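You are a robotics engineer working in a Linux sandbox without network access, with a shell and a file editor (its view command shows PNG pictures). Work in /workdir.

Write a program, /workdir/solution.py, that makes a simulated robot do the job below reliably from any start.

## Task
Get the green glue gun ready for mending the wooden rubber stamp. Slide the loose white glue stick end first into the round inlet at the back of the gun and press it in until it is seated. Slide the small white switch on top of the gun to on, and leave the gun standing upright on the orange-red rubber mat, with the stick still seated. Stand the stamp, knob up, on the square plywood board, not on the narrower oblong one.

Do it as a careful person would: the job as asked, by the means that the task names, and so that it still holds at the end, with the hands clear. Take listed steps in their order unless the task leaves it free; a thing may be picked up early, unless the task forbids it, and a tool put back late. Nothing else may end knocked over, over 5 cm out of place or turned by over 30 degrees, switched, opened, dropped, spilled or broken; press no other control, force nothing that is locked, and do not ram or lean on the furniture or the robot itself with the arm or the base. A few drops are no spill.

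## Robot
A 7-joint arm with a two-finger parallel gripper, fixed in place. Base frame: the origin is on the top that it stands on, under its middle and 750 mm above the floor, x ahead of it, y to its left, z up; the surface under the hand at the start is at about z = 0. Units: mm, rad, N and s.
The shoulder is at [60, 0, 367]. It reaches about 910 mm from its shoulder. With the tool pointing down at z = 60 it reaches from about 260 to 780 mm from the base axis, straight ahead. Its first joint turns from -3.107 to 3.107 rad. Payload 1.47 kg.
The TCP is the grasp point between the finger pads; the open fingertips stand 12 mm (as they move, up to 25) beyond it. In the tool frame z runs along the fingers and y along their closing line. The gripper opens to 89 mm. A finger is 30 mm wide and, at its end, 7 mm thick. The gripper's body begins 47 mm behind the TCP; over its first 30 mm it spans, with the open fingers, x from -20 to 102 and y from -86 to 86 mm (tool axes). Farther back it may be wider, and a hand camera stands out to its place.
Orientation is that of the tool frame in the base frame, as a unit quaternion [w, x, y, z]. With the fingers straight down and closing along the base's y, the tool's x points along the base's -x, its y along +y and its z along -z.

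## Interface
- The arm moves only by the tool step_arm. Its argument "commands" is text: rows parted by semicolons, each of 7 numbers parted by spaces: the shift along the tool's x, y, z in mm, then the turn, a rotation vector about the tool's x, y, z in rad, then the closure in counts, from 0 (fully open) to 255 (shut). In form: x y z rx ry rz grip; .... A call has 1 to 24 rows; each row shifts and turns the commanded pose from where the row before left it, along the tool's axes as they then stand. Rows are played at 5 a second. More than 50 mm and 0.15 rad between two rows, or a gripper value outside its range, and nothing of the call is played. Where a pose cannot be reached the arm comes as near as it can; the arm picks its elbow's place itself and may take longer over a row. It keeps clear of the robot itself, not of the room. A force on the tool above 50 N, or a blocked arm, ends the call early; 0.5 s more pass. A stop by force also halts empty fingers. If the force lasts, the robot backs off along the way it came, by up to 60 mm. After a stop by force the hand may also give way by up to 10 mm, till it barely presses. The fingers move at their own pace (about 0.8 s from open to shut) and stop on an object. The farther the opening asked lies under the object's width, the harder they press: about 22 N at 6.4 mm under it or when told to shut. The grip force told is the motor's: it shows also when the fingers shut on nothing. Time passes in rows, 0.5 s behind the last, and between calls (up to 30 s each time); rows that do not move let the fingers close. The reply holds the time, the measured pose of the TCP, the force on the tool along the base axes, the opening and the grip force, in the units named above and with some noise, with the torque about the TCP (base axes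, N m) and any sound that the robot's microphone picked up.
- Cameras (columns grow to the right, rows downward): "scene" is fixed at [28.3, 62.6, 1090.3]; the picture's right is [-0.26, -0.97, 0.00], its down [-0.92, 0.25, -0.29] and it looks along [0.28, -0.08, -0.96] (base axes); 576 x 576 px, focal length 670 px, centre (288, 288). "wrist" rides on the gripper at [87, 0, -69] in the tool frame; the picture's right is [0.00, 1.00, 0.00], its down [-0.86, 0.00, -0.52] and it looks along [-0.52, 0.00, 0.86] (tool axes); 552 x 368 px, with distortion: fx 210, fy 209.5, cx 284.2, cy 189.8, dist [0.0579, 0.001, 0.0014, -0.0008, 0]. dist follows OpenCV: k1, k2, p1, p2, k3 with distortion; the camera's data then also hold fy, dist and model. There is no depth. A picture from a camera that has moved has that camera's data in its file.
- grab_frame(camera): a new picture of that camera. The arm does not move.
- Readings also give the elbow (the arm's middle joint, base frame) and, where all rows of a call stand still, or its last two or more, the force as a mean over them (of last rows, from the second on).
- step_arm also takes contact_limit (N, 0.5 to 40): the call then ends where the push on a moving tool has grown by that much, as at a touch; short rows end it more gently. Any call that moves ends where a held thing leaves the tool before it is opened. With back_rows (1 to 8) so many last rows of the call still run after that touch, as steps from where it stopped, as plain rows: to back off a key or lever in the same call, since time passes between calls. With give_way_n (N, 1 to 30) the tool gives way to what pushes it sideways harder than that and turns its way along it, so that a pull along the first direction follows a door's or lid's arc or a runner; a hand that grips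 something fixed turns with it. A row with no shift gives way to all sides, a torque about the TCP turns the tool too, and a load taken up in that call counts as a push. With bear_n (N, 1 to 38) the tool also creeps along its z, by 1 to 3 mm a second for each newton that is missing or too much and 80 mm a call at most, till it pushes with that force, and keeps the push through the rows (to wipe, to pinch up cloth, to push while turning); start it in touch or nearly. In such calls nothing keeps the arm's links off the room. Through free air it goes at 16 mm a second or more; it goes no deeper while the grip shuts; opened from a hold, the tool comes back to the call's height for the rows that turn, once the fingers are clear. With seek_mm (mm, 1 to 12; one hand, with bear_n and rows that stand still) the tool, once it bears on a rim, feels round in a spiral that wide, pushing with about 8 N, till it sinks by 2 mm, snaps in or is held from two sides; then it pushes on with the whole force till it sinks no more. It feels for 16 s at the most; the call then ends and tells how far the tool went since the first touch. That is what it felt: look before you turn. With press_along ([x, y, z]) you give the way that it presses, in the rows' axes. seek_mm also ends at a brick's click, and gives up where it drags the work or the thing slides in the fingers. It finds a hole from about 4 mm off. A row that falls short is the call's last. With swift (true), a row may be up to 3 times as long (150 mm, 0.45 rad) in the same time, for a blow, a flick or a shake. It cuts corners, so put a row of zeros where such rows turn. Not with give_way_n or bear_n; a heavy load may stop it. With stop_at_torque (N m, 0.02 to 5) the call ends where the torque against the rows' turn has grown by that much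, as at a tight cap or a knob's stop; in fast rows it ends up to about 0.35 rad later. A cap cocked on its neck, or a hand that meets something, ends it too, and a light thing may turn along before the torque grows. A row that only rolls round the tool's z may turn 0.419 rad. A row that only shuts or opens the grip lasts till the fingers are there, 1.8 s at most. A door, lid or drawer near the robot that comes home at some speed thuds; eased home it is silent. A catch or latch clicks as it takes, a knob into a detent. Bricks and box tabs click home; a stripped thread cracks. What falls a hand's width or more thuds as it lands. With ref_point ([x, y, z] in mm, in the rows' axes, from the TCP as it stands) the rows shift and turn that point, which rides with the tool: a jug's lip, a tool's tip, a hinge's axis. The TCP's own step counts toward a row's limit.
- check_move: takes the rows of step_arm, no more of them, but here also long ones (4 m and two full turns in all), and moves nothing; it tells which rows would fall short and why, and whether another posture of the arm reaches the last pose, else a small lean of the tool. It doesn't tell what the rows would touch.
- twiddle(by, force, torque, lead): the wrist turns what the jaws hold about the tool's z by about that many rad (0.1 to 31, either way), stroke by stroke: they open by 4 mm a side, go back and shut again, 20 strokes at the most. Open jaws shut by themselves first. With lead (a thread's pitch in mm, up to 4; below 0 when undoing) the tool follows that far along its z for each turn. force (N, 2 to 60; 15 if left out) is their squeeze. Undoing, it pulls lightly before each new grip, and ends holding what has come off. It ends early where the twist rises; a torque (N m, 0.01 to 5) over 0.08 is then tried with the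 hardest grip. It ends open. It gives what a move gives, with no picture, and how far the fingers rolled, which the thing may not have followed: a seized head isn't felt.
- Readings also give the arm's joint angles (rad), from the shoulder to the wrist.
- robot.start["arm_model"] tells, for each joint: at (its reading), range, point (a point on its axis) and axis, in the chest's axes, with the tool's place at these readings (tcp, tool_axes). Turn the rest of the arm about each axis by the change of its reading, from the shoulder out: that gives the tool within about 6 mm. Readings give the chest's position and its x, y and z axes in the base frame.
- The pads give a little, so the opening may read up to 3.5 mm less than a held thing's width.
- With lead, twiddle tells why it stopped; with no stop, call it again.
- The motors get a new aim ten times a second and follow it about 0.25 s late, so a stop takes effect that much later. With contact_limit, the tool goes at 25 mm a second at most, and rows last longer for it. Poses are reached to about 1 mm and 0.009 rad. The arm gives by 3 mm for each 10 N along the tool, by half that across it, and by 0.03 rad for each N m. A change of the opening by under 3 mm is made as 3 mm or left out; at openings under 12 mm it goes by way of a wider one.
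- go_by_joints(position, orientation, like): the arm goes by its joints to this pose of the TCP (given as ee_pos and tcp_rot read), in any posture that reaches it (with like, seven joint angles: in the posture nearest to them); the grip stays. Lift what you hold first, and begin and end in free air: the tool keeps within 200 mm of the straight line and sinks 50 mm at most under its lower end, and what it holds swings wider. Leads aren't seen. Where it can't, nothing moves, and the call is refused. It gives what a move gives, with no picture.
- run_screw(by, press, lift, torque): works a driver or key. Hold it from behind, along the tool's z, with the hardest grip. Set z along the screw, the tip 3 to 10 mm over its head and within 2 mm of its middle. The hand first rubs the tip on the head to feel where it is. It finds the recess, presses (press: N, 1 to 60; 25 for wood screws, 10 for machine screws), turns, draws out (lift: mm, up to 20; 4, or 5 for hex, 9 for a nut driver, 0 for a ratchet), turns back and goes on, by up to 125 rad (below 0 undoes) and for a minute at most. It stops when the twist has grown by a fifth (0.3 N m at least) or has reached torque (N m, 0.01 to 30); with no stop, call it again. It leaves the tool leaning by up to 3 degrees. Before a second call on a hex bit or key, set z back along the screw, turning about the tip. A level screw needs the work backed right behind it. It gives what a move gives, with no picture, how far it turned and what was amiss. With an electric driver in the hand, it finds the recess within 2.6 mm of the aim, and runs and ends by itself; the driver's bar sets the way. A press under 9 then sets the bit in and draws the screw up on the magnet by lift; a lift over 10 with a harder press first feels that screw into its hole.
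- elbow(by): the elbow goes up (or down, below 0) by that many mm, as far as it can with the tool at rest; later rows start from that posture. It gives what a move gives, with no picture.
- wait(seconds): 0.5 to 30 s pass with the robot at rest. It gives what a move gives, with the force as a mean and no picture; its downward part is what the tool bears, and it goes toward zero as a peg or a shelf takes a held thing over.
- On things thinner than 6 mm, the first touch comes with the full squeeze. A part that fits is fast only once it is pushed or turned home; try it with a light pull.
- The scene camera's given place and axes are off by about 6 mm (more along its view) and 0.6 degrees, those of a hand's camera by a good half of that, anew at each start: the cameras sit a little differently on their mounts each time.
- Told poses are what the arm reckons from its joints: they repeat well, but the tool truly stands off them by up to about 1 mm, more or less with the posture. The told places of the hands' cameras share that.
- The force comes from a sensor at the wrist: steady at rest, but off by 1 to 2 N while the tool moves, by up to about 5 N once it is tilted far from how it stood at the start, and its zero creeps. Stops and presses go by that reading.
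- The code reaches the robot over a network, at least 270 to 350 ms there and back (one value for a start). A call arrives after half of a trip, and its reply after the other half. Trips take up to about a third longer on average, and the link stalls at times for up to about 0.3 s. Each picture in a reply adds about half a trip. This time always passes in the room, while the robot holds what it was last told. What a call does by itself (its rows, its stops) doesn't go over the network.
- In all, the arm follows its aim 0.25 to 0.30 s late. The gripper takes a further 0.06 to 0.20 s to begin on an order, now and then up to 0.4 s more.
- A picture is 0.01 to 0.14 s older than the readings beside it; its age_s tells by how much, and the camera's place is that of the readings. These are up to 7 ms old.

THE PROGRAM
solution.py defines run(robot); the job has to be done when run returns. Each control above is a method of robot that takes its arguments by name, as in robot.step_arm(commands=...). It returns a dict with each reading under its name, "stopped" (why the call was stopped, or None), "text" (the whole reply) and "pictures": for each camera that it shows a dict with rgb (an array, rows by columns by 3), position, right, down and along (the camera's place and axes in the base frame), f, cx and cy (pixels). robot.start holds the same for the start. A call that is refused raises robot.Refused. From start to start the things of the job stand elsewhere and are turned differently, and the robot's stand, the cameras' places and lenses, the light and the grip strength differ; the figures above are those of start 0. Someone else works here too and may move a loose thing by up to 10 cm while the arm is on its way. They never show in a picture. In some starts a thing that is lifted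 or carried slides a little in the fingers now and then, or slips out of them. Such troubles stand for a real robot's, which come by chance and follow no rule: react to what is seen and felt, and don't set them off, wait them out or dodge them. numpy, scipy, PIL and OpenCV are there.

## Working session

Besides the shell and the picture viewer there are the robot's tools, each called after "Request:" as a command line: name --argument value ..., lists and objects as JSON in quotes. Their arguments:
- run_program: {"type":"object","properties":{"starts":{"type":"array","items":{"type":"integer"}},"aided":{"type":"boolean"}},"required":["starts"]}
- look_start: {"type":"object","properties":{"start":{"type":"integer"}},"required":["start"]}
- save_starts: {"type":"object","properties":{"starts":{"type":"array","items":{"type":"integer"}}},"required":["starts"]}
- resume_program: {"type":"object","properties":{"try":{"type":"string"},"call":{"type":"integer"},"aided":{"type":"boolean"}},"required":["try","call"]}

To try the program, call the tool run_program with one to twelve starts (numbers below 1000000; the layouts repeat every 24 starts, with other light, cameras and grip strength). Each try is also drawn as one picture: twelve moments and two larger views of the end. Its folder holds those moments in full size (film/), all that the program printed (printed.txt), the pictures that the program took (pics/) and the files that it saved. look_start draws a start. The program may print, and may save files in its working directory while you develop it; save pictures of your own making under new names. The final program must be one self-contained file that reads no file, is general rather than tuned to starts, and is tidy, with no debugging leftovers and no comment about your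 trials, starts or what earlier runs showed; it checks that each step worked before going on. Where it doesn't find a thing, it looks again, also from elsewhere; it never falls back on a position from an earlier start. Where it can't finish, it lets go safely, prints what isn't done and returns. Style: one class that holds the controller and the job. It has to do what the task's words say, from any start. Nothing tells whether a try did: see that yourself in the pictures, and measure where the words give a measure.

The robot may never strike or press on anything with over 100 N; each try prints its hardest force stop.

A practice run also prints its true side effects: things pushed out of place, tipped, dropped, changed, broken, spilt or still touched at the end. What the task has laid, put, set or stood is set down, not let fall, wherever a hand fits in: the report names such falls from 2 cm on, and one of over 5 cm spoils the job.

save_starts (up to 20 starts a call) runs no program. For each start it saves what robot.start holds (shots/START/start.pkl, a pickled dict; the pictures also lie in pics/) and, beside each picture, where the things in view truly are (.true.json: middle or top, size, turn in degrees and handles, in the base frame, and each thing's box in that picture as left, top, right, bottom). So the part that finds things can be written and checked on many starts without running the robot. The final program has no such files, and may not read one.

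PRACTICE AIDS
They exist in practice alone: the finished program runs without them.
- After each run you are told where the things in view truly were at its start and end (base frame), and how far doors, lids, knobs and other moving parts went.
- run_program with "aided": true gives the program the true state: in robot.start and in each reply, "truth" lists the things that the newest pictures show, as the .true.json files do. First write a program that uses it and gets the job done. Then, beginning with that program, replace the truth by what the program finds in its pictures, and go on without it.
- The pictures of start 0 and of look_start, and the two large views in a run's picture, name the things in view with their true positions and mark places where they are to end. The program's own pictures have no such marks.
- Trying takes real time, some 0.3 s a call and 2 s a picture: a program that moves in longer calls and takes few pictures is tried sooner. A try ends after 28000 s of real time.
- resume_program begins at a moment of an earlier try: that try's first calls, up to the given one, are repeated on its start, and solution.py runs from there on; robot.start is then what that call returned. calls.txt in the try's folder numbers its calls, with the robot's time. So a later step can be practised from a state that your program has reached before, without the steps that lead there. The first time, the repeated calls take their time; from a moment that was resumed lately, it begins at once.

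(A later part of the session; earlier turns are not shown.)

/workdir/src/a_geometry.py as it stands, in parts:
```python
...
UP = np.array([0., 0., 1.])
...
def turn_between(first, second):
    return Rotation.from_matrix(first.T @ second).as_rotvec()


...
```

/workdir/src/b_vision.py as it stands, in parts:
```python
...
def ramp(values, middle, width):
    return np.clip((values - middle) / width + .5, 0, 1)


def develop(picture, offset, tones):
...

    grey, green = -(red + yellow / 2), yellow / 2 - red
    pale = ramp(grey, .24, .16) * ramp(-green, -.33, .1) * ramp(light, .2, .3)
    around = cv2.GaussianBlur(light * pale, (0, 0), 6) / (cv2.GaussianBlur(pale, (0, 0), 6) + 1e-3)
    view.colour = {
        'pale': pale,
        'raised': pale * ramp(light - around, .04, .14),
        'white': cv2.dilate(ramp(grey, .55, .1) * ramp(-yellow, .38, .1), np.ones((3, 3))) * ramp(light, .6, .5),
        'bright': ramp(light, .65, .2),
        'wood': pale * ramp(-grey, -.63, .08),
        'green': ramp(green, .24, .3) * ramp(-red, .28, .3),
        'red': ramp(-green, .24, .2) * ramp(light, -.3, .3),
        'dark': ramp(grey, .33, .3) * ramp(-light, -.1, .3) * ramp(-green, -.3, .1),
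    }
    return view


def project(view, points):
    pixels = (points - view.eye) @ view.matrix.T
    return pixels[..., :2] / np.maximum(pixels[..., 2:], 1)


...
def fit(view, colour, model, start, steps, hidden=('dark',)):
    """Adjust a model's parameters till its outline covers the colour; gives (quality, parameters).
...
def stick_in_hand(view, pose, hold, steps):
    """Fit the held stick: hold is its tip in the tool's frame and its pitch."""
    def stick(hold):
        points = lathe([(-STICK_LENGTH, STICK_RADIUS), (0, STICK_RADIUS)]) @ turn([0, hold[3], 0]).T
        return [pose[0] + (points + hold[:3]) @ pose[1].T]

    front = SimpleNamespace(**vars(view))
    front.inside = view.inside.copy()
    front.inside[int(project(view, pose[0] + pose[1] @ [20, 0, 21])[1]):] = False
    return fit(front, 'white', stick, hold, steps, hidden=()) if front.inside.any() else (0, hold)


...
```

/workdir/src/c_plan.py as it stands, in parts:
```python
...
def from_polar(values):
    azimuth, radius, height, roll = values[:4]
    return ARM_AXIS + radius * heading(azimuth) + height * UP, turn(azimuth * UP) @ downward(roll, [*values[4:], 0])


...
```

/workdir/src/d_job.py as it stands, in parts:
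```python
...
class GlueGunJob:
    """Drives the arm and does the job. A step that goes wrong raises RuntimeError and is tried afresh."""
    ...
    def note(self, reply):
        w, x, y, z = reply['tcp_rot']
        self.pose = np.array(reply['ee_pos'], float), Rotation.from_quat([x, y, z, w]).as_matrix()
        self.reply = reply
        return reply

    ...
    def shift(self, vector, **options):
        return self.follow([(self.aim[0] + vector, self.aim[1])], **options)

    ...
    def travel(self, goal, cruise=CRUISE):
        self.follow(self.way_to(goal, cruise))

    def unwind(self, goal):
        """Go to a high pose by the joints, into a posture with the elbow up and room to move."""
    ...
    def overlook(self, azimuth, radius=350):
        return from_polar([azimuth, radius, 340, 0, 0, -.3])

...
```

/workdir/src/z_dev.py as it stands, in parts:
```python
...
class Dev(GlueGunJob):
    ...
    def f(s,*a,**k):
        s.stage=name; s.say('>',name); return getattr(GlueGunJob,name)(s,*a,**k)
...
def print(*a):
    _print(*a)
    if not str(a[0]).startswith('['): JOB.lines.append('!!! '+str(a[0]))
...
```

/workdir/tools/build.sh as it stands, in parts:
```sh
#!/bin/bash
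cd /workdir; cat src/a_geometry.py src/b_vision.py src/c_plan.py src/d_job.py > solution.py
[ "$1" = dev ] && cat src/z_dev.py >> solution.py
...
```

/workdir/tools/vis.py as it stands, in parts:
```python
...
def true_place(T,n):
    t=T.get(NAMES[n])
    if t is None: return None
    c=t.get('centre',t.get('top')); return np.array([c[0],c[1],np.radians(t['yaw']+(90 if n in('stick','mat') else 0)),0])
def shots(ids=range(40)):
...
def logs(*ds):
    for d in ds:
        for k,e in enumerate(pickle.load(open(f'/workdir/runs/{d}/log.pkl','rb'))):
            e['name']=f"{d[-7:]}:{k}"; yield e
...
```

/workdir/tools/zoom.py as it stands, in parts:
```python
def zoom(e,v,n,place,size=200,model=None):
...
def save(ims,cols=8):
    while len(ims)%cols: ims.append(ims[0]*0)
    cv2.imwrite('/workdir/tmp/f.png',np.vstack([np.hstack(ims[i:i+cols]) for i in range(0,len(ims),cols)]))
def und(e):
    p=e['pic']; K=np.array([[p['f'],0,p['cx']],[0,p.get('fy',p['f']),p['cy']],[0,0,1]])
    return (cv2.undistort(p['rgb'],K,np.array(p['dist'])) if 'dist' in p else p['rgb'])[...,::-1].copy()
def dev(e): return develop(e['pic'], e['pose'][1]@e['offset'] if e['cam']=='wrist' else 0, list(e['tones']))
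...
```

Request:
run_program --starts '[0,3,4,5,6,7]' --aided true

```text
start 0: the program ran to its end; ended at 308 s after 185 calls; force stops 0; side effects: none; picture: runs/022_start0/film.png
truly, at the start (base frame, mm): hot melt stick middle [318.0, 78.0, 5.0], turned -135.0 degrees; glue gun inlet top [472.0, -164.0, 95.0], turned 120.0 degrees; glue gun switch middle [507.0, -173.0, 117.0], slid to 0.0 (shut 0.0, open 9.0); rubber stamp middle [154.0, 327.0, 38.0], turned 56.0 degrees; plywood coaster blank middle [479.0, 204.0, 3.0], turned 72.0 degrees; glue gun middle [454.0, -159.0, 56.0], turned 165.0 degrees; iron rest top [187.0, -189.0, 6.0], turned 43.0 degrees; glue drip tile middle [503.0, 8.0, 3.0], turned 49.0 degrees; dryer switch middle [647.0, 53.0, 58.0], slid to 0.0 (shut 0.0, open 9.0); craft dryer middle [665.0, 71.0, 27.0], turned 45.0 degrees; flat paste brush middle [547.0, 301.0, 87.0], turned 45.0 degrees
truly, at the end (base frame, mm): hot melt stick middle [264.0, -240.0, 100.0], turned 47.0 degrees; glue gun inlet top [228.0, -205.0, 101.0], turned 8.0 degrees; glue gun switch middle [247.0, -225.0, 123.0], slid to 8.3 (shut 0.0, open 9.0); rubber stamp middle [477.0, 206.0, 43.0], turned 7.0 degrees; plywood coaster blank middle [479.0, 204.0, 3.0], turned 72.0 degrees; glue gun middle [214.0, -192.0, 62.0], turned 135.0 degrees; silicone iron rest middle [187.0, -189.0, 3.0], turned 43.0 degrees
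truly, parts that move: glue gun switch slides from 0 (shut) to 9 (open) mm: 0 at the start, 0 to 8.3 on the way, 8.3 at the end; dryer switch slides from 0 (shut) to 9 (open) mm: 0 at the start, 0 to 0 on the way, 0 at the end; glue pump slides from 0 (shut) to 13 (open) mm: -0 at the start, -0 to -0 on the way, -0 at the end; glue gun trigger slides from 0 (shut) to 13 (open) mm: -0 at the start, -0 to -0 on the way, -0 at the end
[79]   enter 0 False F [1.4, -0.7, 0.0]
Setback: the arm stopped short: out of reach.
The job is done.

start 3: the program ran to its end; ended at 233 s after 159 calls; force stops 0; side effects: none; picture: runs/022_start3/film.png
truly, at the start (base frame, mm): hot melt stick middle [280.0, -220.0, 5.0], turned 180.0 degrees; glue gun inlet top [150.0, -378.0, 95.0], turned 63.0 degrees; glue gun switch middle [118.0, -360.0, 117.0], slid to 0.0 (shut 0.0, open 9.0); rubber stamp middle [502.0, -142.0, 38.0], turned -26.0 degrees; plywood coaster blank middle [420.0, -252.0, 3.0], turned 52.0 degrees; glue gun middle [166.0, -387.0, 56.0], turned -29.0 degrees; iron rest top [-4.0, -220.0, 6.0], turned 98.0 degrees; glue drip tile middle [362.0, -400.0, 3.0], turned 4.0 degrees
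truly, at the end (base frame, mm): hot melt stick middle [-67.0, -248.0, 100.0], turned 114.0 degrees; glue gun inlet top [-21.0, -228.0, 101.0], turned -105.0 degrees; glue gun switch middle [-46.0, -239.0, 123.0], slid to 9.0 (shut 0.0, open 9.0); rubber stamp middle [421.0, -251.0, 43.0], turned -43.0 degrees; plywood coaster blank middle [420.0, -252.0, 3.0], turned 52.0 degrees; glue gun middle [-4.0, -220.0, 62.0], turned 23.0 degrees; iron rest top [-4.0, -220.0, 6.0], turned 98.0 degrees; silicone iron rest middle [-4.0, -220.0, 3.0], turned 98.0 degrees
truly, parts that move: glue gun switch slides from 0 (shut) to 9 (open) mm: 0 at the start, 0 to 9 on the way, 9 at the end; dryer switch slides from 0 (shut) to 9 (open) mm: 0 at the start, 0 to 0 on the way, 0 at the end; glue gun trigger slides from 0 (shut) to 13 (open) mm: -0 at the start, -0 to -0 on the way, -0 at the end
The job is done.

start 4: the program ran to its end; ended at 276 s after 188 calls; force stops 0; side effects: none; picture: runs/022_start4/film.png
truly, at the start (base frame, mm): hot melt stick middle [318.0, 78.0, 5.0], turned -135.0 degrees; glue gun inlet top [431.0, -173.0, 95.0], turned -166.0 degrees; glue gun switch middle [397.0, -185.0, 117.0], slid to 0.0 (shut 0.0, open 9.0); rubber stamp middle [194.0, 148.0, 38.0], turned -145.0 degrees; plywood coaster blank middle [198.0, 325.0, 3.0], turned 9.0 degrees; glue gun middle [448.0, -166.0, 56.0], turned 19.0 degrees; glue drip tile middle [503.0, 8.0, 3.0], turned 49.0 degrees; dryer switch middle [647.0, 53.0, 58.0], slid to 0.0 (shut 0.0, open 9.0); craft dryer middle [665.0, 71.0, 27.0], turned 45.0 degrees
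truly, at the end (base frame, mm): hot melt stick middle [227.0, -206.0, 100.0], turned 99.0 degrees; glue gun inlet top [177.0, -214.0, 101.0], turned -4.0 degrees; glue gun switch middle [204.0, -210.0, 123.0], slid to 9.0 (shut 0.0, open 9.0); rubber stamp middle [198.0, 326.0, 43.0], turned -126.0 degrees; plywood coaster blank middle [198.0, 325.0, 3.0], turned 9.0 degrees; glue gun middle [159.0, -217.0, 62.0], turned -171.0 degrees; iron rest top [156.0, -227.0, 6.0], turned 122.0 degrees; silicone iron rest middle [156.0, -227.0, 3.0], turned 122.0 degrees
truly, parts that move: glue gun switch slides from 0 (shut) to 9 (open) mm: 0 at the start, 0 to 9 on the way, 9 at the end; dryer switch slides from 0 (shut) to 9 (open) mm: 0 at the start, 0 to 0 on the way, 0 at the end; glue gun trigger slides from 0 (shut) to 13 (open) mm: -0 at the start, -0 to -0 on the way, -0 at the end; glue pump slides from 0 (shut) to 13 (open) mm: -0 at the start, -0 to -0 on the way, -0 at the end
The job is done.

start 5: the program ran to its end; ended at 236 s after 152 calls; force stops 0; side effects: none; picture: runs/022_start5/film.png
truly, at the start (base frame, mm): hot melt stick middle [177.0, -205.0, 5.0], turned -135.0 degrees; glue gun inlet top [242.0, -386.0, 95.0], turned 137.0 degrees; glue gun switch middle [215.0, -411.0, 117.0], slid to 0.0 (shut 0.0, open 9.0); rubber stamp middle [235.0, 20.0, 38.0], turned 129.0 degrees; plywood coaster blank middle [268.0, -81.0, 3.0], turned -146.0 degrees; glue gun middle [256.0, -373.0, 56.0], turned 42.0 degrees; iron rest top [54.0, -330.0, 6.0], turned -22.0 degrees; silicone iron rest middle [54.0, -330.0, 3.0], turned -22.0 degrees; glue drip tile middle [362.0, -274.0, 3.0], turned 49.0 degrees
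truly, at the end (base frame, mm): hot melt stick middle [31.0, -394.0, 100.0], turned 159.0 degrees; glue gun inlet top [49.0, -347.0, 101.0], turned -74.0 degrees; glue gun switch middle [40.0, -372.0, 123.0], slid to 9.0 (shut 0.0, open 9.0); rubber stamp middle [269.0, -82.0, 43.0], turned 101.0 degrees; plywood coaster blank middle [268.0, -81.0, 3.0], turned -146.0 degrees; glue gun middle [56.0, -329.0, 62.0], turned 70.0 degrees; silicone iron rest middle [54.0, -330.0, 3.0], turned -22.0 degrees
truly, parts that move: glue gun switch slides from 0 (shut) to 9 (open) mm: 0 at the start, 0 to 9 on the way, 9 at the end; dryer switch slides from 0 (shut) to 9 (open) mm: 0 at the start, 0 to 0 on the way, 0 at the end; glue pump slides from 0 (shut) to 13 (open) mm: -0 at the start, -0 to -0 on the way, -0 at the end; glue gun trigger slides from 0 (shut) to 13 (open) mm: -0 at the start, -0 to -0 on the way, -0 at the end
The job is done.

start 6: the program ran to its end; ended at 299 s after 184 calls; force stops 0; side effects: none; picture: runs/022_start6/film.png
truly, at the start (base frame, mm): hot melt stick middle [177.0, -205.0, 5.0], turned -135.0 degrees; glue gun inlet top [276.0, -434.0, 95.0], turned -137.0 degrees; glue gun switch middle [251.0, -461.0, 117.0], slid to 0.0 (shut 0.0, open 9.0); rubber stamp middle [318.0, 31.0, 38.0], turned 95.0 degrees; plywood coaster blank middle [488.0, -96.0, 3.0], turned -81.0 degrees; glue gun middle [288.0, -420.0, 56.0], turned 47.0 degrees; iron rest top [-12.0, -470.0, 6.0], turned -18.0 degrees; silicone iron rest middle [-12.0, -470.0, 3.0], turned -18.0 degrees; glue drip tile middle [362.0, -274.0, 3.0], turned 49.0 degrees
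truly, at the end (base frame, mm): hot melt stick middle [-13.0, -537.0, 100.0], turned -179.0 degrees; glue gun inlet top [-12.0, -487.0, 101.0], turned 131.0 degrees; glue gun switch middle [-12.0, -514.0, 123.0], slid to 9.0 (shut 0.0, open 9.0); rubber stamp middle [489.0, -96.0, 43.0], turned 76.0 degrees; plywood coaster blank middle [488.0, -96.0, 3.0], turned -81.0 degrees; glue gun middle [-12.0, -468.0, 62.0], turned 90.0 degrees; iron rest top [-12.0, -470.0, 6.0], turned -18.0 degrees; silicone iron rest middle [-12.0, -470.0, 3.0], turned -18.0 degrees
truly, parts that move: glue gun switch slides from 0 (shut) to 9 (open) mm: 0 at the start, 0 to 9 on the way, 9 at the end; dryer switch slides from 0 (shut) to 9 (open) mm: 0 at the start, 0 to 0 on the way, 0 at the end; glue pump slides from 0 (shut) to 13 (open) mm: -0 at the start, -0 to -0 on the way, -0 at the end; glue gun trigger slides from 0 (shut) to 13 (open) mm: -0 at the start, -0 to -0 on the way, -0 at the end
Setback: the fingers have missed the stick.
[71]   see #12 stick True q=0.87 shift 84.9 err [-0.8  0.6 -0. ]
The job is done.

start 7: the program ran to its end; ended at 286 s after 189 calls; force stops 0; side effects: none; picture: runs/022_start7/film.png
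truly, at the start (base frame, mm): hot melt stick middle [270.0, -120.0, 5.0], turned -90.0 degrees; glue gun inlet top [539.0, -252.0, 95.0], turned 163.0 degrees; glue gun switch middle [504.0, -243.0, 117.0], slid to 0.0 (shut 0.0, open 9.0); rubber stamp middle [338.0, 15.0, 38.0], turned 111.0 degrees; plywood coaster blank middle [200.0, 24.0, 3.0], turned -118.0 degrees; glue gun middle [558.0, -256.0, 56.0], turned -15.0 degrees; iron rest top [235.0, -368.0, 6.0], turned -171.0 degrees; silicone iron rest middle [235.0, -368.0, 3.0], turned -171.0 degrees
truly, at the end (base frame, mm): hot melt stick middle [263.0, -429.0, 100.0], turned 24.0 degrees; glue gun inlet top [242.0, -383.0, 101.0], turned -25.0 degrees; glue gun switch middle [253.0, -408.0, 123.0], slid to 9.0 (shut 0.0, open 9.0); rubber stamp middle [201.0, 24.0, 43.0], turned 117.0 degrees; plywood coaster blank middle [200.0, 24.0, 3.0], turned -118.0 degrees; glue gun middle [234.0, -366.0, 62.0], turned 114.0 degrees; silicone iron rest middle [235.0, -368.0, 3.0], turned -171.0 degrees
truly, parts that move: glue gun switch slides from 0 (shut) to 9 (open) mm: 0 at the start, 0 to 9 on the way, 9 at the end; glue gun trigger slides from 0 (shut) to 13 (open) mm: -0 at the start, -0 to -0 on the way, -0 at the end; dryer switch slides from 0 (shut) to 9 (open) mm: 0 at the start, 0 to 0 on the way, 0 at the end; glue pump slides from 0 (shut) to 13 (open) mm: -0 at the start, -0 to -0 on the way, -0 at the end; ink pad lid turns from 0 (shut) to 180 (open) degrees: 180 at the start, 180 to 180 on the way, 180 at the end
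Setback: the fingers have missed the stick.
[63]   see #12 stick True q=0.88 shift 54.6 err [ 0.6  1.2 -0.4]
The job is done.
```

```bash
cd /workdir; grep -v -e 'hold q' runs/022_start0/dev.txt | sed -n '20,200p' | cut -c1-170; for s in 3 4 5 6 7; do echo == $s; grep -e plan -e cord -e '!!!' -e real -e enter runs/022_start$s/dev.txt | cut -c1-170; done
```

```text
[86]   inhand #17 stick [16.3  1.  22.2] tilt 90 op 10.5
[86]   line_up #17 [ 0.3 -0.1  0. ] hold [62.  -0.4 21.1  0. ] err [-2.9  2.5  1.8]
[94]   inhand #18 stick [17.1  1.4 22.3] tilt 90 op 10.5
[94]   enter 1.5 True F [0.1, 0.3, 0.2]
[105]   see #19 gun True q=0.94 shift 1.2 err [-3.   0.9  0.3]
[105] state length 57.8 true 58.2 switch -0.1 true 0.0 tilt 0
[105] > press_stick
[123]   see #20 gun True q=0.94 shift 1.9 err [-2.1  0.9 -0. ]
[123] state length 44.9 true 43.7 switch -0.6 true 0.0 tilt 0
[123] > slide_switch
[138]   see #21 gun True q=0.94 shift 0.1 err [-2.   0.8 -0.2]
[138] state length 45.1 true 44.0 switch 7.7 true 8.3 tilt 0
[138] > move_gun
[148]   cord anchor [ 696.4 -364.6    0. ] winding -27.0
[151]   see #24 mat True q=0.93 shift 1.1 err [-0.8 -2.2  0.1]
[151]   plan the way to the mat checks 1 cost 52.3
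[156]   see #25 gun True q=0.77 shift 1.2 err [-1.   0.2 -0.3]
[165]   picked gun 29.6 [ 485.7 -170.2   87.5] polar [0.1 0.  0. ] j [ 0.1  0.5 -0.4  2.3  0.4  0.5 -0.4]
[165]   inhand #26 gun [-43.7   0.1  31.6] tilt 0 op 29.6
[165]   plan the way to the mat checks 1 cost 52.3 lift 19.0 turn -29.6 from [ 444.9 -157.5] mid [ 325.5 -197.8] to [ 214.5 -191.7]
[168]   inhand #27 gun [-43.9  -0.7  31.2] tilt 1 op 29.6 F [0.5, -0.9, -2.1] keep 0.99
[170]   inhand #28 gun [-43.7  -0.   30.8] tilt 0 op 29.6 F [0.1, 0.0, -2.4] keep 0.99
[172]   inhand #29 gun [-43.1   0.2  31.6] tilt 0 op 29.6 F [0.5, -0.2, -2.2] keep 0.99
[174]   inhand #30 gun [-44.    0.4  31.2] tilt 0 op 29.6 F [0.5, -0.4, -2.4] keep 0.99
[176]   inhand #31 gun [-43.2   0.4  31.6] tilt 0 op 29.6 F [0.7, -0.3, -2.2] keep 0.99
[179]   inhand #32 gun [-43.2   0.7  31.2] tilt 1 op 29.6 F [0.8, -0.7, -2.3] keep 0.99
[181]   inhand #33 gun [-43.9   0.6  31.2] tilt 1 op 29.6 F [0.9, -0.3, -2.1] keep 0.99
[183]   inhand #34 gun [-44.1   1.1  30.8] tilt 0 op 29.6 F [0.7, -0.1, -2.5] keep 0.99
[185]   inhand #35 gun [-44.    1.1  29.9] tilt 1 op 29.6 F [0.5, -0.1, -2.3] keep 0.99
[188]   inhand #36 gun [-43.9   0.6  29.6] tilt 0 op 29.6 F [0.6, -0.8, -1.9] keep 0.99
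[190]   inhand #37 gun [-43.1   1.7  30.5] tilt 0 op 29.6 F [0.2, 0.0, -2.2] keep 0.99
[190]   inhand #38 gun [-43.1   1.7  30.5] tilt 0 op 29.6
[190]   see #38 mat True q=0.53 shift 0.7 err [-0.1 -2.  -0.1]
[195]    reply [ 243.8 -222.6   93.5] F [0.6, -0.2, -2.4] op 29.6 stopped in row 6: the force on the tool changed by as much as was aske []
[209]   see #39 gun True q=0.97 shift 2.5 err [-2.4  0.6  0.6]
[209] state length 44.5 true 44.3 switch 8.7 true 8.3 tilt 0
[209] > stand_stamp
[218]   see #40 board True q=1.00 shift 2.2 err [-0.2 -1.  -0.2]
[222]   see #41 stamp True q=0.95 shift 1.9 err [ 1.6 -0.5 -0.1]
[222]   plan the stamp checks 1 cost 7.2
[230]   see #42 stamp True q=0.97 shift 1.1 err [ 2.  -1.5  0.7]
[238]   picked stamp 27.5 [156.3 328.3  79. ] polar [-2.4  0.   0. ] j [-0.9 -0.4  2.3  2.6  0.8  0.4  1.8]
[238]   plan the way to the board checks 1 cost 13.5 lift 24.0 turn -48.8 from [156.3 327.8] mid [299.7 252.4] to [479.9 203.5]
[262]   inhand #43 stamp [-0.   2.2 39.9] tilt 2 op 27.5
[262]   see #43 board True q=0.78 shift 2.6 err [-2.7 -1.7 -0.1]
[271] > stand_stamp
[276]   see #44 board True q=1.00 shift 1.4 err [-1.7 -0.8 -0.4]
[278]   see #45 stamp True q=0.70 shift 2.9 err [-0.3 -2.5  0.8]
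[287]    reply [ 292.2 -204.2  235.1] F [-0.3, 0.0, 0.7] op 54.0 None ['out of reach, approached as far as the arm can: row 6 (row 6: joint 1, 7 at its end (1 is at the s
!!! Setback: the arm stopped short: out of reach.
[287] > recover
[302]   see #46 gun True q=0.97 shift 1.0 err [-2.1  1.6  0.6]
[302] state length 44.1 true 44.3 switch 8.6 true 8.3 tilt 0
[302] > recover
!!! The job is done.
[307] real 834.6
== 3
[37]   plan the stick checks 1 cost 2.7
[74]   enter 0 True F [0.2, 0.0, -0.4]
[126]   cord anchor [ 141.6 -774.2    0. ] winding 121.3
[129]   plan the way to the mat checks 1 cost 50.4
[141]   plan the way to the mat checks 1 cost 50.4 lift 19.0 turn 50.1 from [ 169.4 -389.1] mid [  58.2 -316.5] to [  -4.4 -219.6]
[182]   plan the stamp checks 1 cost 0.0
[196]   plan the way to the board checks 1 cost 13.5 lift 24.0 turn -17.4 from [ 502.6 -141.7] mid [ 417.2 -165. ] to [ 420.7 -252. ]
!!! The job is done.
[233] real 654.4
== 4
[35]   plan the stick checks 1 cost 2.4
[75]   enter 0 True F [-0.4, 0.3, -0.1]
[131]   cord anchor [ 635.7 -409.3    0. ] winding 117.4
[134]   plan the way to the mat checks 1 cost 36.6
[147]   plan the way to the mat checks 1 cost 36.6 lift 19.0 turn 193.7 from [ 452.7 -165.9] mid [ 299.8 -237.3] to [ 159.1 -227.8]
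[219]   plan the stamp checks 1 cost 5.8
[234]   plan the way to the board checks 1 cost 13.4 lift 24.0 turn 19.6 from [195.  148.6] mid [209.7 234. ] to [198.3 326.7]
!!! The job is done.
[276] real 742.4
== 5
[37]   plan the stick checks 1 cost 7.2
[72]   enter 0 True F [-0.1, -0.2, 0.1]
[123]   cord anchor [ 478.5 -690.3    0. ] winding 90.3
[126]   plan the way to the mat checks 1 cost 32.3
[142]   plan the way to the mat checks 1 cost 32.3 lift 19.0 turn 24.5 from [ 255.7 -373. ] mid [ 146.6 -366.3] to [  53.8 -331.5]
[188]   plan the stamp checks 1 cost 7.8
[201]   plan the way to the board checks 1 cost 13.4 lift 24.0 turn -27.9 from [234.8  18.8] mid [258.7 -27.1] to [269.3 -83.1]
!!! The job is done.
[236] real 655.2
== 6
[40]   plan the stick checks 1 cost 8.3
!!! Setback: the fingers have missed the stick.
[71]   plan the stick checks 1 cost 3.7
[108]   enter 0 True F [0.2, 0.0, -0.1]
[160]   cord anchor [ 522.8 -676.2    0. ] winding 95.2
[163]   plan the way to the mat checks 1 cost 43.3
[176]   plan the way to the mat checks 1 cost 43.3 lift 19.0 turn 39.6 from [ 289.8 -420. ] mid [ 142.9 -469.7] to [ -11.7 -469.8]
[237]   plan the stamp checks 1 cost 8.0
[249]   plan the way to the board checks 1 cost 22.2 lift 24.0 turn -19.4 from [317.5  31.7] mid [354.6 -88.9] to [487.5 -94.8]
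!!! The job is done.
[299] real 761.4
== 7
[34]   plan the stick checks 1 cost 0.6
!!! Setback: the fingers have missed the stick.
[63]   plan the stick checks 1 cost 6.0
[104]   enter 0 True F [-0.3, 0.0, 0.0]
[156]   cord anchor [ 830.8 -253.1    0. ] winding 192.4
[158]   plan the way to the mat checks 1 cost 58.8
[173]   plan the way to the mat checks 1 cost 49.2 lift 19.0 turn 127.1 from [ 558.5 -256. ] mid [ 396.9 -347.8] to [ 234.7 -368.7]
[236]   plan the stamp checks 1 cost 8.0
[248]   plan the way to the board checks 1 cost 9.5 lift 24.0 turn 6.7 from [339.8  14.9] mid [270.9  23.3] to [202.2  24. ]
!!! The job is done.
[286] real 798.0
```

```bash
cd /workdir && for s in 3 4 6 7; do echo == $s; grep -e 'inhand.*gun' runs/022_start$s/dev.txt | awk 'NR%3==1' | cut -c1-120; grep -e 'stamp' runs/022_start$s/dev.txt | grep -e see -e inhand| cut -c1-120;  grep 'hold q' runs/022_start$s/dev.txt | cut -c1-60; done
```

```text
== 3
[141]   inhand #23 gun [43.2 -1.1 30.7] tilt 0 op 29.5
[147]   inhand #26 gun [43.2 -0.6 31.5] tilt 1 op 29.5 F [0.6, -0.8, -3.1] keep 1.00
[153]   inhand #29 gun [43.8 -0.4 30.4] tilt 0 op 29.5 F [0.5, -0.8, -3.2] keep 0.99
[158]   inhand #32 gun [43.7 -0.8 30.4] tilt 0 op 29.5 F [0.4, -1.2, -3.0] keep 0.99
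[164]   inhand #35 gun [43.5 -0.7 30.3] tilt 0 op 29.5 F [0.5, -1.0, -3.1] keep 0.99
[182]   see #39 stamp True q=0.95 shift 1.0 err [0.4 0.5 0.1]
[186]   see #40 stamp True q=0.96 shift 0.0 err [0.4 0.6 0.4]
[209]   inhand #41 stamp [-0.2 -0.4 40.1] tilt 0 op 27.1
[222]   see #43 stamp True q=0.69 shift 0.7 err [ 0.4 -0.2  0.8]
[53]     hold q=0.44 [63.6  0.8 20.8  0. ]
[53]     hold q=0.45 [63.6  0.8 20.8  0. ]
[53]     hold q=0.45 [63.6  0.9 20.8  0. ]
[64]     hold q=0.23 [61.9 -0.3 20.8  0. ]
[67]     hold q=0.10 [60.4 -0.6 20.8  0. ]
== 4
[147]   inhand #23 gun [-45.7   0.4  31. ] tilt 0 op 29.5
[154]   inhand #26 gun [-45.1   0.4  31.3] tilt 0 op 29.5 F [-0.7, 0.6, -2.5] keep 0.99
[159]   inhand #29 gun [-45.6   0.1  30.6] tilt 0 op 29.5 F [-0.8, 0.8, -2.8] keep 0.99
[164]   inhand #32 gun [-45.6   0.3  31. ] tilt 0 op 29.5 F [-0.4, 0.7, -2.8] keep 0.99
[171]   inhand #35 gun [-45.6   0.2  30.7] tilt 0 op 29.5 F [-0.1, 0.7, -2.3] keep 0.96
[176]   inhand #38 gun [-45.4   0.1  31.3] tilt 0 op 29.5 F [0.1, 0.6, -2.8] keep 0.96
[182]   inhand #41 gun [-45.6  -0.1  31.5] tilt 0 op 29.5 F [-0.2, 0.2, -2.9] keep 0.95
[187]   inhand #44 gun [-44.4   0.6  31.1] tilt 0 op 29.5 F [1.4, -0.9, -2.6] keep 0.96
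[219]   see #49 stamp True q=0.92 shift 1.2 err [-1.9 -1.3  0.1]
[224]   see #50 stamp True q=0.86 shift 1.6 err [-1.1  0.1 -0.6]
[248]   inhand #51 stamp [ 3.  -3.8 40.3] tilt 0 op 27.6
[261]   see #53 stamp True q=0.87 shift 2.5 err [-0.9 -2.7 -0.1]
[53]     hold q=0.46 [64.5  0.2 21.4  0. ]
[53]     hold q=0.47 [64.4  0.2 21.4  0. ]
[53]     hold q=0.47 [64.6  0.2 21.4  0. ]
[63]     hold q=0.09 [63.8  0.2 21.4  0. ]
[68]     hold q=-0.02 [62.7 -0.  21.4  0. ]
== 6
[176]   inhand #26 gun [-45.8   0.7  31.5] tilt 0 op 29.7
[183]   inhand #29 gun [-45.4  -0.   30.9] tilt 0 op 29.7 F [0.5, -0.3, -3.0] keep 0.99
[189]   inhand #32 gun [-45.6   0.9  30.7] tilt 0 op 29.7 F [0.7, -0.4, -2.7] keep 0.99
[196]   inhand #35 gun [-46.7  -0.2  31.1] tilt 0 op 29.7 F [1.2, -0.5, -2.4] keep 0.99
[202]   inhand #38 gun [-45.9   0.2  31.1] tilt 0 op 29.7 F [2.1, -0.8, -2.9] keep 0.98
[207]   inhand #41 gun [-45.3   0.5  30.6] tilt 0 op 29.7
[237]   see #44 stamp True q=0.61 shift 0.4 err [ 1.1  0.5 -0.6]
[242]   see #45 stamp True q=0.96 shift 0.3 err [ 0.8  0.4 -0.9]
[269]   inhand #46 stamp [ 0.4  0.1 41.5] tilt 1 op 27.6
[282]   see #48 stamp True q=0.82 shift 2.1 err [ 0.1 -0.2  0.2]
[86]     hold q=0.34 [64.7  0.2 20.7  0. ]
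[86]     hold q=0.38 [64.9  0.3 20.7  0. ]
[86]     hold q=0.34 [64.7  0.2 20.7  0. ]
[96]     hold q=0.24 [63.  -0.2 20.7  0. ]
[101]     hold q=0.15 [60.5 -0.  20.7  0. ]
== 7
[173]   inhand #26 gun [-46.7   0.2  31.1] tilt 0 op 29.7
[179]   inhand #29 gun [-46.9   0.1  30.3] tilt 0 op 29.7 F [2.0, 0.3, -2.7] keep 0.98
[186]   inhand #32 gun [-47.2   0.   30.1] tilt 0 op 29.7 F [0.6, 0.3, -2.8] keep 0.97
[192]   inhand #35 gun [-46.6   0.6  30.9] tilt 0 op 29.7 F [1.0, 0.2, -2.6] keep 0.96
[198]   inhand #38 gun [-46.6   0.1  30.5] tilt 0 op 29.7 F [0.6, 0.3, -2.4] keep 0.95
[203]   inhand #41 gun [-47.2   0.1  30. ] tilt 0 op 29.7 F [0.3, 0.0, -2.6] keep 0.96
[209]   inhand #44 gun [-47.6   0.3  30.8] tilt 0 op 29.7 F [0.7, 0.5, -2.3] keep 0.97
[236]   see #48 stamp True q=0.91 shift 0.8 err [-0.8 -1.1 -0.2]
[240]   see #49 stamp True q=0.59 shift 0.5 err [-0.8 -1.6 -0.4]
[259]   inhand #50 stamp [ 8.3  0.5 39.6] tilt 0 op 27.6
[272]   see #52 stamp True q=1.04 shift 2.1 err [-1.7 -2.8  0.2]
[80]     hold q=0.38 [64.9  0.2 20.8  0. ]
[80]     hold q=0.39 [64.7  0.2 20.8  0. ]
[80]     hold q=0.39 [64.9  0.2 20.8  0. ]
[92]     hold q=0.42 [63.1 -0.1 20.8  0. ]
[97]     hold q=0.34 [62.3 -0.7 20.8  0. ]
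```

```bash
cd /workdir && cat > tools/t1.py <<'E'
exec(open('/workdir/tools/vis.py').read()); exec(open('/workdir/tools/zoom.py').read())
cols=[]
for d in ('022_start0','022_start3','022_start4','022_start6','022_start7','021_start2'):
    L=[e for e in logs(d) if e['held']=='stick']
    for e in (L[0],L[3]):
        v=dev(e); sl=np.s_[70:240,250:320]
        im=und(e).astype(np.float32)[...,::-1]; lg=np.log(im+4); tone=np.median(e['tones'],axis=0)
        red,yel=lg[...,0]-lg[...,1]-tone[0],lg[...,1]-lg[...,2]-tone[1]; grey=-(red+yel/2)
        g=lambda a:cv2.cvtColor(np.uint8(np.clip(a,0,1)*255),cv2.COLOR_GRAY2BGR)
        cols.append(cv2.resize(np.vstack([und(e)[sl],g(v.colour['white'])[sl],g(-yel*1.5)[sl]]),None,fx=2.2,fy=2.2,interpolation=cv2.INTER_NEAREST))
        c=int(project(v,e['pose'][0]+e['pose'][1]@[50,0,21])[0]); r=int(project(v,e['pose'][0]+e['pose'][1]@[50,0,21])[1])
        if e is L[0]: print(d,'light',np.round(lg[r-2:r+3,c-16:c+17:2,1].mean(0)-lg[r,c-30,1],1),'\n   yel',np.round(yel[r-2:r+3,c-16:c+17:2].mean(0),1))
cv2.imwrite('tmp/f.png',np.hstack(cols))
E
python tools/t1.py
```

```text
022_start0 light [-0.1 -0.2  0.7  0.9  0.9  1.   1.   1.   1.1  1.1  1.1  1.1  1.1  1.1
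  1.1 -0.1 -0. ] 
   yel [ 0.3  0.2 -0.4 -0.5 -0.5 -0.5 -0.5 -0.5 -0.5 -0.5 -0.5 -0.5 -0.5 -0.5
 -0.5  0.   0.1]
022_start3 light [-0.1 -0.1 -0.1  0.2  1.   1.1  1.1  1.2  1.2  1.2  1.1  1.2  1.1  1.1
  1.1  0.8 -0.2] 
   yel [ 0.2  0.1  0.1 -0.2 -0.5 -0.5 -0.5 -0.5 -0.5 -0.5 -0.5 -0.5 -0.5 -0.5
 -0.5 -0.4  0. ]
022_start4 light [-0.  -0.   0.1  1.1  1.2  1.2  1.3  1.3  1.3  1.3  1.2  1.2  1.2  1.1
  0.9 -0.  -0.1] 
   yel [ 0.2  0.1 -0.1 -0.5 -0.5 -0.5 -0.5 -0.5 -0.5 -0.5 -0.5 -0.5 -0.5 -0.5
 -0.4 -0.   0. ]
022_start6 light [0.2 0.2 0.1 1.  1.1 1.2 1.2 1.3 1.3 1.4 1.4 1.5 1.5 1.5 0.6 0.  0. ] 
   yel [ 0.   0.   0.1 -0.4 -0.5 -0.5 -0.5 -0.5 -0.5 -0.5 -0.5 -0.5 -0.5 -0.5
 -0.3  0.1  0.1]
022_start7 light [-0.3 -0.4 -0.1  1.1  1.2  1.2  1.2  1.2  1.2  1.2  1.1  1.1  1.1  1.
  0.9 -0.1 -0.3] 
   yel [ 0.3  0.3 -0.1 -0.5 -0.5 -0.5 -0.5 -0.5 -0.5 -0.5 -0.5 -0.5 -0.5 -0.5
 -0.5 -0.1  0.3]
021_start2 light [-0.1 -0.2  0.3  1.1  1.1  1.1  1.1  1.1  1.2  1.1  1.1  1.1  1.1  1.
  0.7 -0.1 -0.1] 
   yel [ 0.1  0.1 -0.2 -0.5 -0.5 -0.5 -0.5 -0.5 -0.5 -0.5 -0.5 -0.5 -0.5 -0.5
 -0.5  0.1  0.1]
```

View /workdir/tmp/f.png

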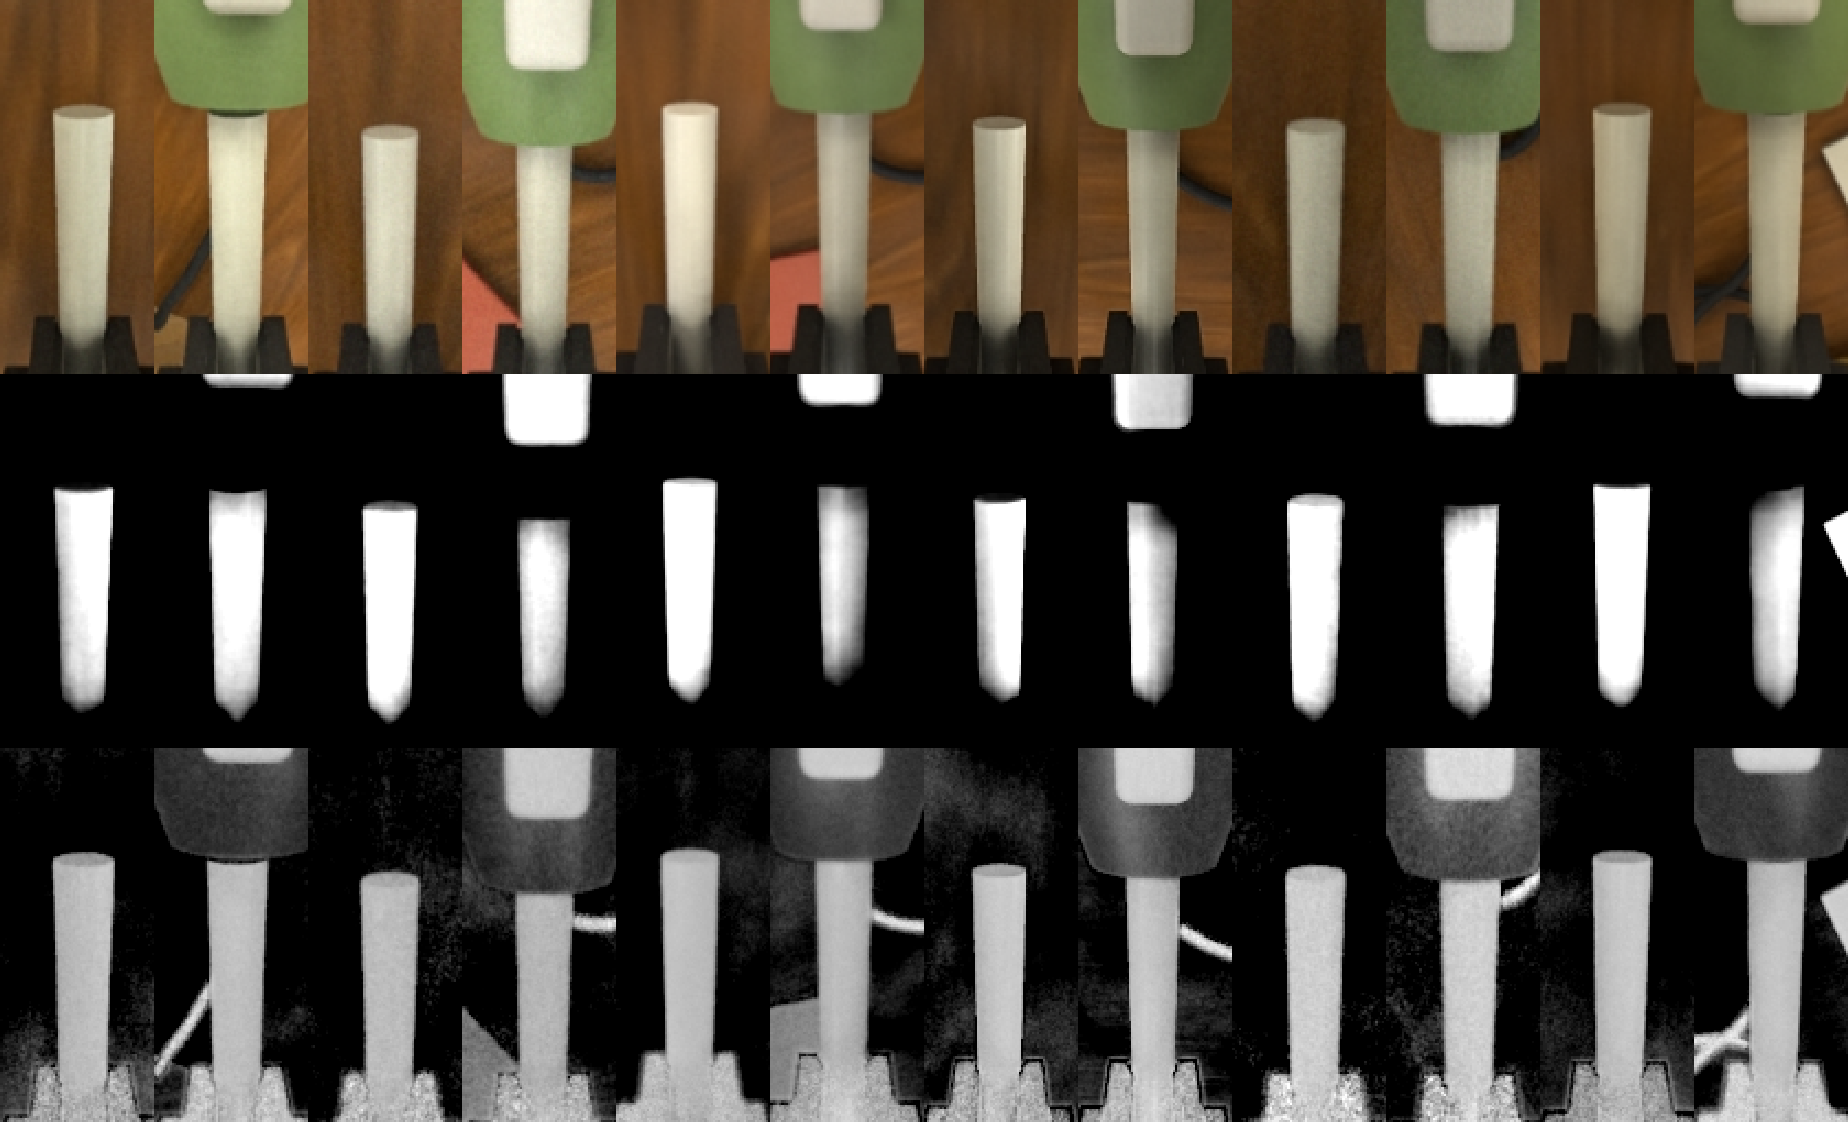

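```bash
cd /workdir && python - <<'E'
s=open('src/b_vision.py').read()
s=s.replace("""        'bright': ramp(""","""        'plain': ramp(grey, .45, .2) * ramp(-yellow, .28, .2) * ramp(light, -.05, .3),
        'bright': ramp(""")
s=s.replace("fit(front, 'white', stick","fit(front, 'plain', stick")
s=s.replace("pose[1] @ [20, 0, 21])","pose[1] @ [24, 0, 21])")
open('src/b_vision.py','w').write(s)
E
cat > tools/t1.py <<'E'
exec(open('/workdir/tools/vis.py').read()); exec(open('/workdir/tools/zoom.py').read())
for d in ('022_start0','022_start3','022_start4','022_start5','022_start6','022_start7','021_start2','021_start1'):
    L=[e for e in logs(d) if e['held']=='stick']; out=[]
    for e in L[:4]:
        q,h=stick_in_hand(dev(e),e['pose'],np.array([65,0,21.,0]),(3,1,0,0)); out.append(f'{q:.2f} {h[0]:.1f} {h[1]:.2f}')
    print(d,out)
ims=[]
for d,k in (('022_start6',44),('022_start7',49),('022_start4',50),('022_start0',45),('022_start3',43),('022_start6',48)):
    e=list(logs(d))[k]; v=dev(e); p=true_place(e['truth'],'stamp'); p[3]=e['places']['stamp'][3]
    ims.append(zoom(e,v,'stamp',p,240))
save(ims,6)
E
python tools/t1.py
```

```text
022_start0 ['0.49 64.7 -0.19', '0.48 65.4 -0.22', '0.50 64.9 -0.83', '0.48 63.4 0.13']
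022_start3 ['0.49 64.5 0.84', '0.47 65.1 -0.85', '0.45 62.9 -0.30', '0.44 61.0 -0.55']
022_start4 ['0.50 64.9 0.23', '0.45 66.4 -0.78', '0.44 64.5 0.15', '0.43 64.2 -0.13']
022_start5 ['0.46 64.1 -0.22', '0.40 65.4 0.03', '0.46 63.7 0.31', '0.46 63.0 -0.01']
022_start6 ['0.50 66.4 0.22', '0.44 65.9 -0.00', '0.47 64.9 -0.05', '0.45 63.4 0.06']
022_start7 ['0.52 65.1 0.26', '0.29 66.0 -0.14', '0.51 65.0 -0.08', '0.48 62.8 -0.74']
021_start2 ['0.50 66.3 0.16', '0.48 66.1 0.91', '0.47 65.6 -0.04', '0.47 64.2 0.12']
021_start1 ['0.45 64.8 0.01', '0.45 65.5 -0.17', '0.47 65.0 -0.22', '0.46 61.9 -0.41']
```

View /workdir/tmp/f.png

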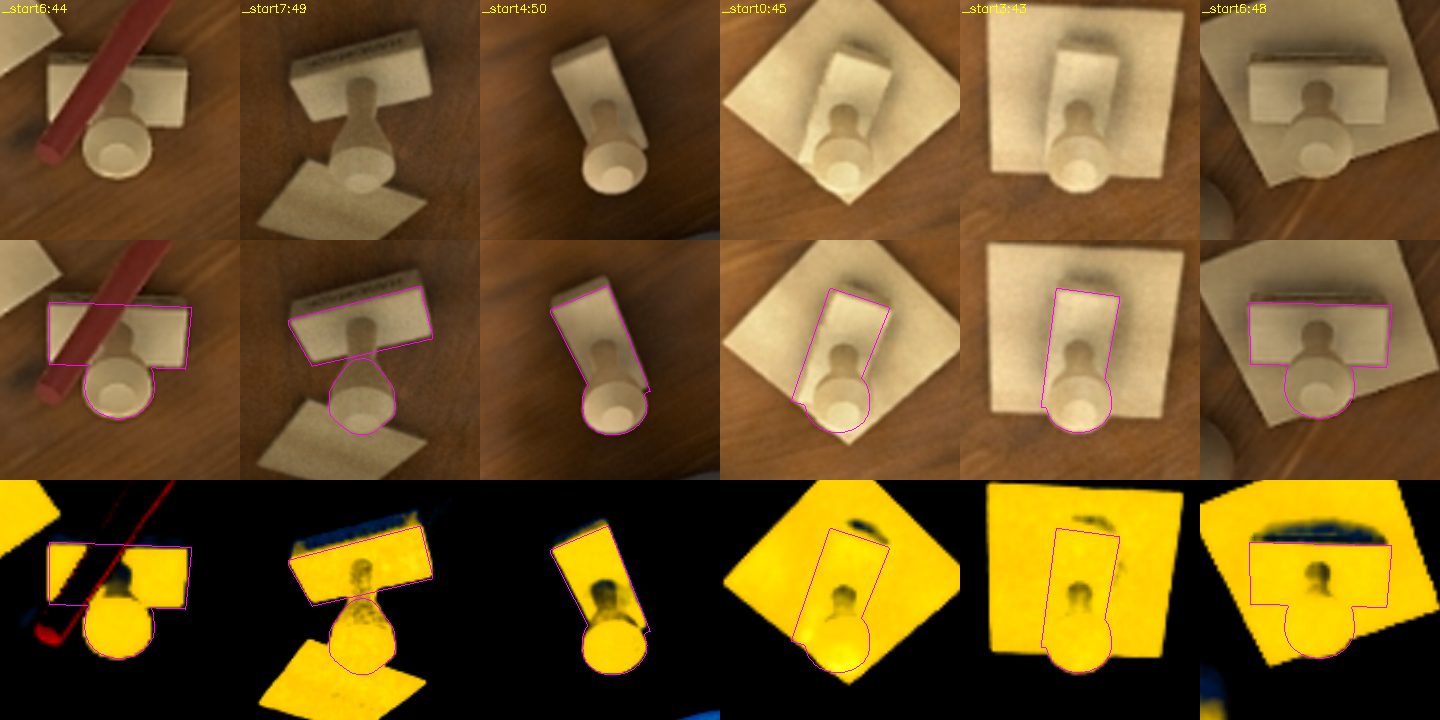

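```bash
cd /workdir && cat > tools/t1.py <<'E'
exec(open('/workdir/tools/vis.py').read()); exec(open('/workdir/tools/zoom.py').read())
def cam(p): return np.array(p['position'],float),np.array([p['right'],p['down'],p['along']],float).T
for d in ('022_start0','022_start3','022_start4','022_start7'):
    s=[e for e in shots([int(d[9:])]) if e['cam']=='wrist'][0]; c,A=cam(s['pic']); mount=(c-s['pose'][0])@s['pose'][1],s['pose'][1].T@A
    print(np.round(mount[0],2),np.round(mount[1],4).tolist(),s['pic']['right'])
    L=[e for e in logs(d) if e['held']=='stick']; out=[]
    for e in L[:4]:
        c,A=cam(e['pic']); ax=A@mount[1].T; pose=c-ax@mount[0],ax
        q,h=stick_in_hand(dev(e),pose,np.array([65,0,21.,0]),(3,1,0,0)); print(f'   {q:.2f} {h[0]:.1f} {h[1]:.2f}',np.round((pose[0]-e['pose'][0])@ax,2),np.round(turn_between(ax,e['pose'][1]),4))
E
python tools/t1.py
```

```text
[ 85.96   0.22 -70.27] [[-0.0009, -0.8568, -0.5156], [1.0, -0.0004, -0.001], [0.0007, -0.5156, 0.8568]] [9.0e-04 1.0e+00 5.3e-03]
   0.48 64.1 0.08 [ 0.7  -0.26 -0.12] [ 0.0004  0.0035 -0.0009]
   0.47 65.1 -0.02 [ 0.3  -0.14 -0.34] [0.0009 0.0032 0.0015]
   0.50 64.3 -0.13 [ 0.48 -0.82  0.14] [-0.0002 -0.0003 -0.0008]
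   0.47 63.0 0.02 [0.36 0.31 0.17] [0.0007 0.0023 0.0021]
[ 86.7   0.3 -69.9] [[-0.0004, -0.8557, -0.5174], [1.0, -0.0009, 0.0008], [-0.0011, -0.5174, 0.8557]] [4.0e-04 1.0e+00 1.1e-03]
   0.49 64.5 0.45 [ 0.02  0.38 -0.1 ] [-0.0016 -0.0016 -0.0008]
   0.47 64.9 0.50 [ 0.23 -1.16 -0.03] [-0.0037  0.0027  0.0025]
   0.45 62.9 0.51 [-0.02 -0.86 -0.26] [-0.0017  0.0007 -0.0012]
   0.43 61.0 0.52 [ 0.15 -1.07 -0.15] [-0.0022  0.0003 -0.001 ]
[ 86.34   0.2  -69.83] [[0.0001, -0.8554, -0.518], [1.0, 0.0009, -0.0013], [0.0015, -0.518, 0.8554]] [-1.0e-04  1.0e+00 -1.5e-03]
   0.49 64.8 -0.07 [ 0.18  0.31 -0.21] [0.0019 0.0012 0.001 ]
   0.45 65.5 -0.07 [ 1.09 -0.58 -0.01] [ 0.0041 -0.0016  0.0038]
   0.43 63.8 -0.03 [ 0.88  0.18 -0.06] [ 0.0045 -0.0012  0.0016]
   0.43 63.2 -0.05 [ 0.74 -0.1  -0.12] [0.0031 0.     0.0013]
[ 86.7   0.4 -70.1] [[0.0009, -0.8558, -0.5173], [1.0, 0.001, 0.0], [0.0005, -0.5173, 0.8558]] [-9.e-04  1.e+00 -5.e-04]
   0.52 65.4 0.18 [-0.32  0.01  0.05] [-0.     -0.0019 -0.0014]
   0.30 65.9 0.46 [ 0.09 -0.72 -0.29] [ 0.0009 -0.0008 -0.0015]
   0.51 65.1 0.44 [-0.07 -0.58  0.08] [ 0.001   0.0008 -0.0009]
   0.48 63.4 0.42 [-0.44 -1.18  0.24] [ 0.0009 -0.0011 -0.0006]
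```

```bash
cd /workdir && cat src/a_geometry.py src/b_vision.py src/c_plan.py src/d_job.py > solution.py && cat >> solution.py <<'E'
def run(robot):
    j=GlueGunJob(robot)
    def raw(v,still=0):
        global cmd
        cmd=cmd+v; loc=j.pose[1].T@v
        j.note(robot.step_arm(commands='; '.join([f'{loc[0]} {loc[1]} {loc[2]} 0 0 0 0']+['0 0 0 0 0 0 0']*still)))
    global cmd
    for az,r,roll in ((-.3,520,1.),(.5,330,-2.)):
        j.unwind(j.overlook(az)); goal=from_polar([az,r,150,roll,0,0]); j.travel(goal); cmd=j.pose[0].copy()
        for v,still in (((0,0,0),0),((0,0,-20),0),((8,0,0),0),((0,1,0),0),((0,-1,0),0),((0,0,1),0),((0,8,0),3),((1,0,0),3),((0,0,-1),3),((0,.5,0),3)):
            raw(np.array(v,float),still); out=[np.round(j.pose[0]-cmd,1)]
            for _ in range(3): j.note(robot.wait(seconds=.5)); out.append(np.round(j.pose[0]-cmd,1))
            print(v,still,*out)
        j.aim=j.pose; j.shift(150*UP)
E
```

```text
(no output)
```

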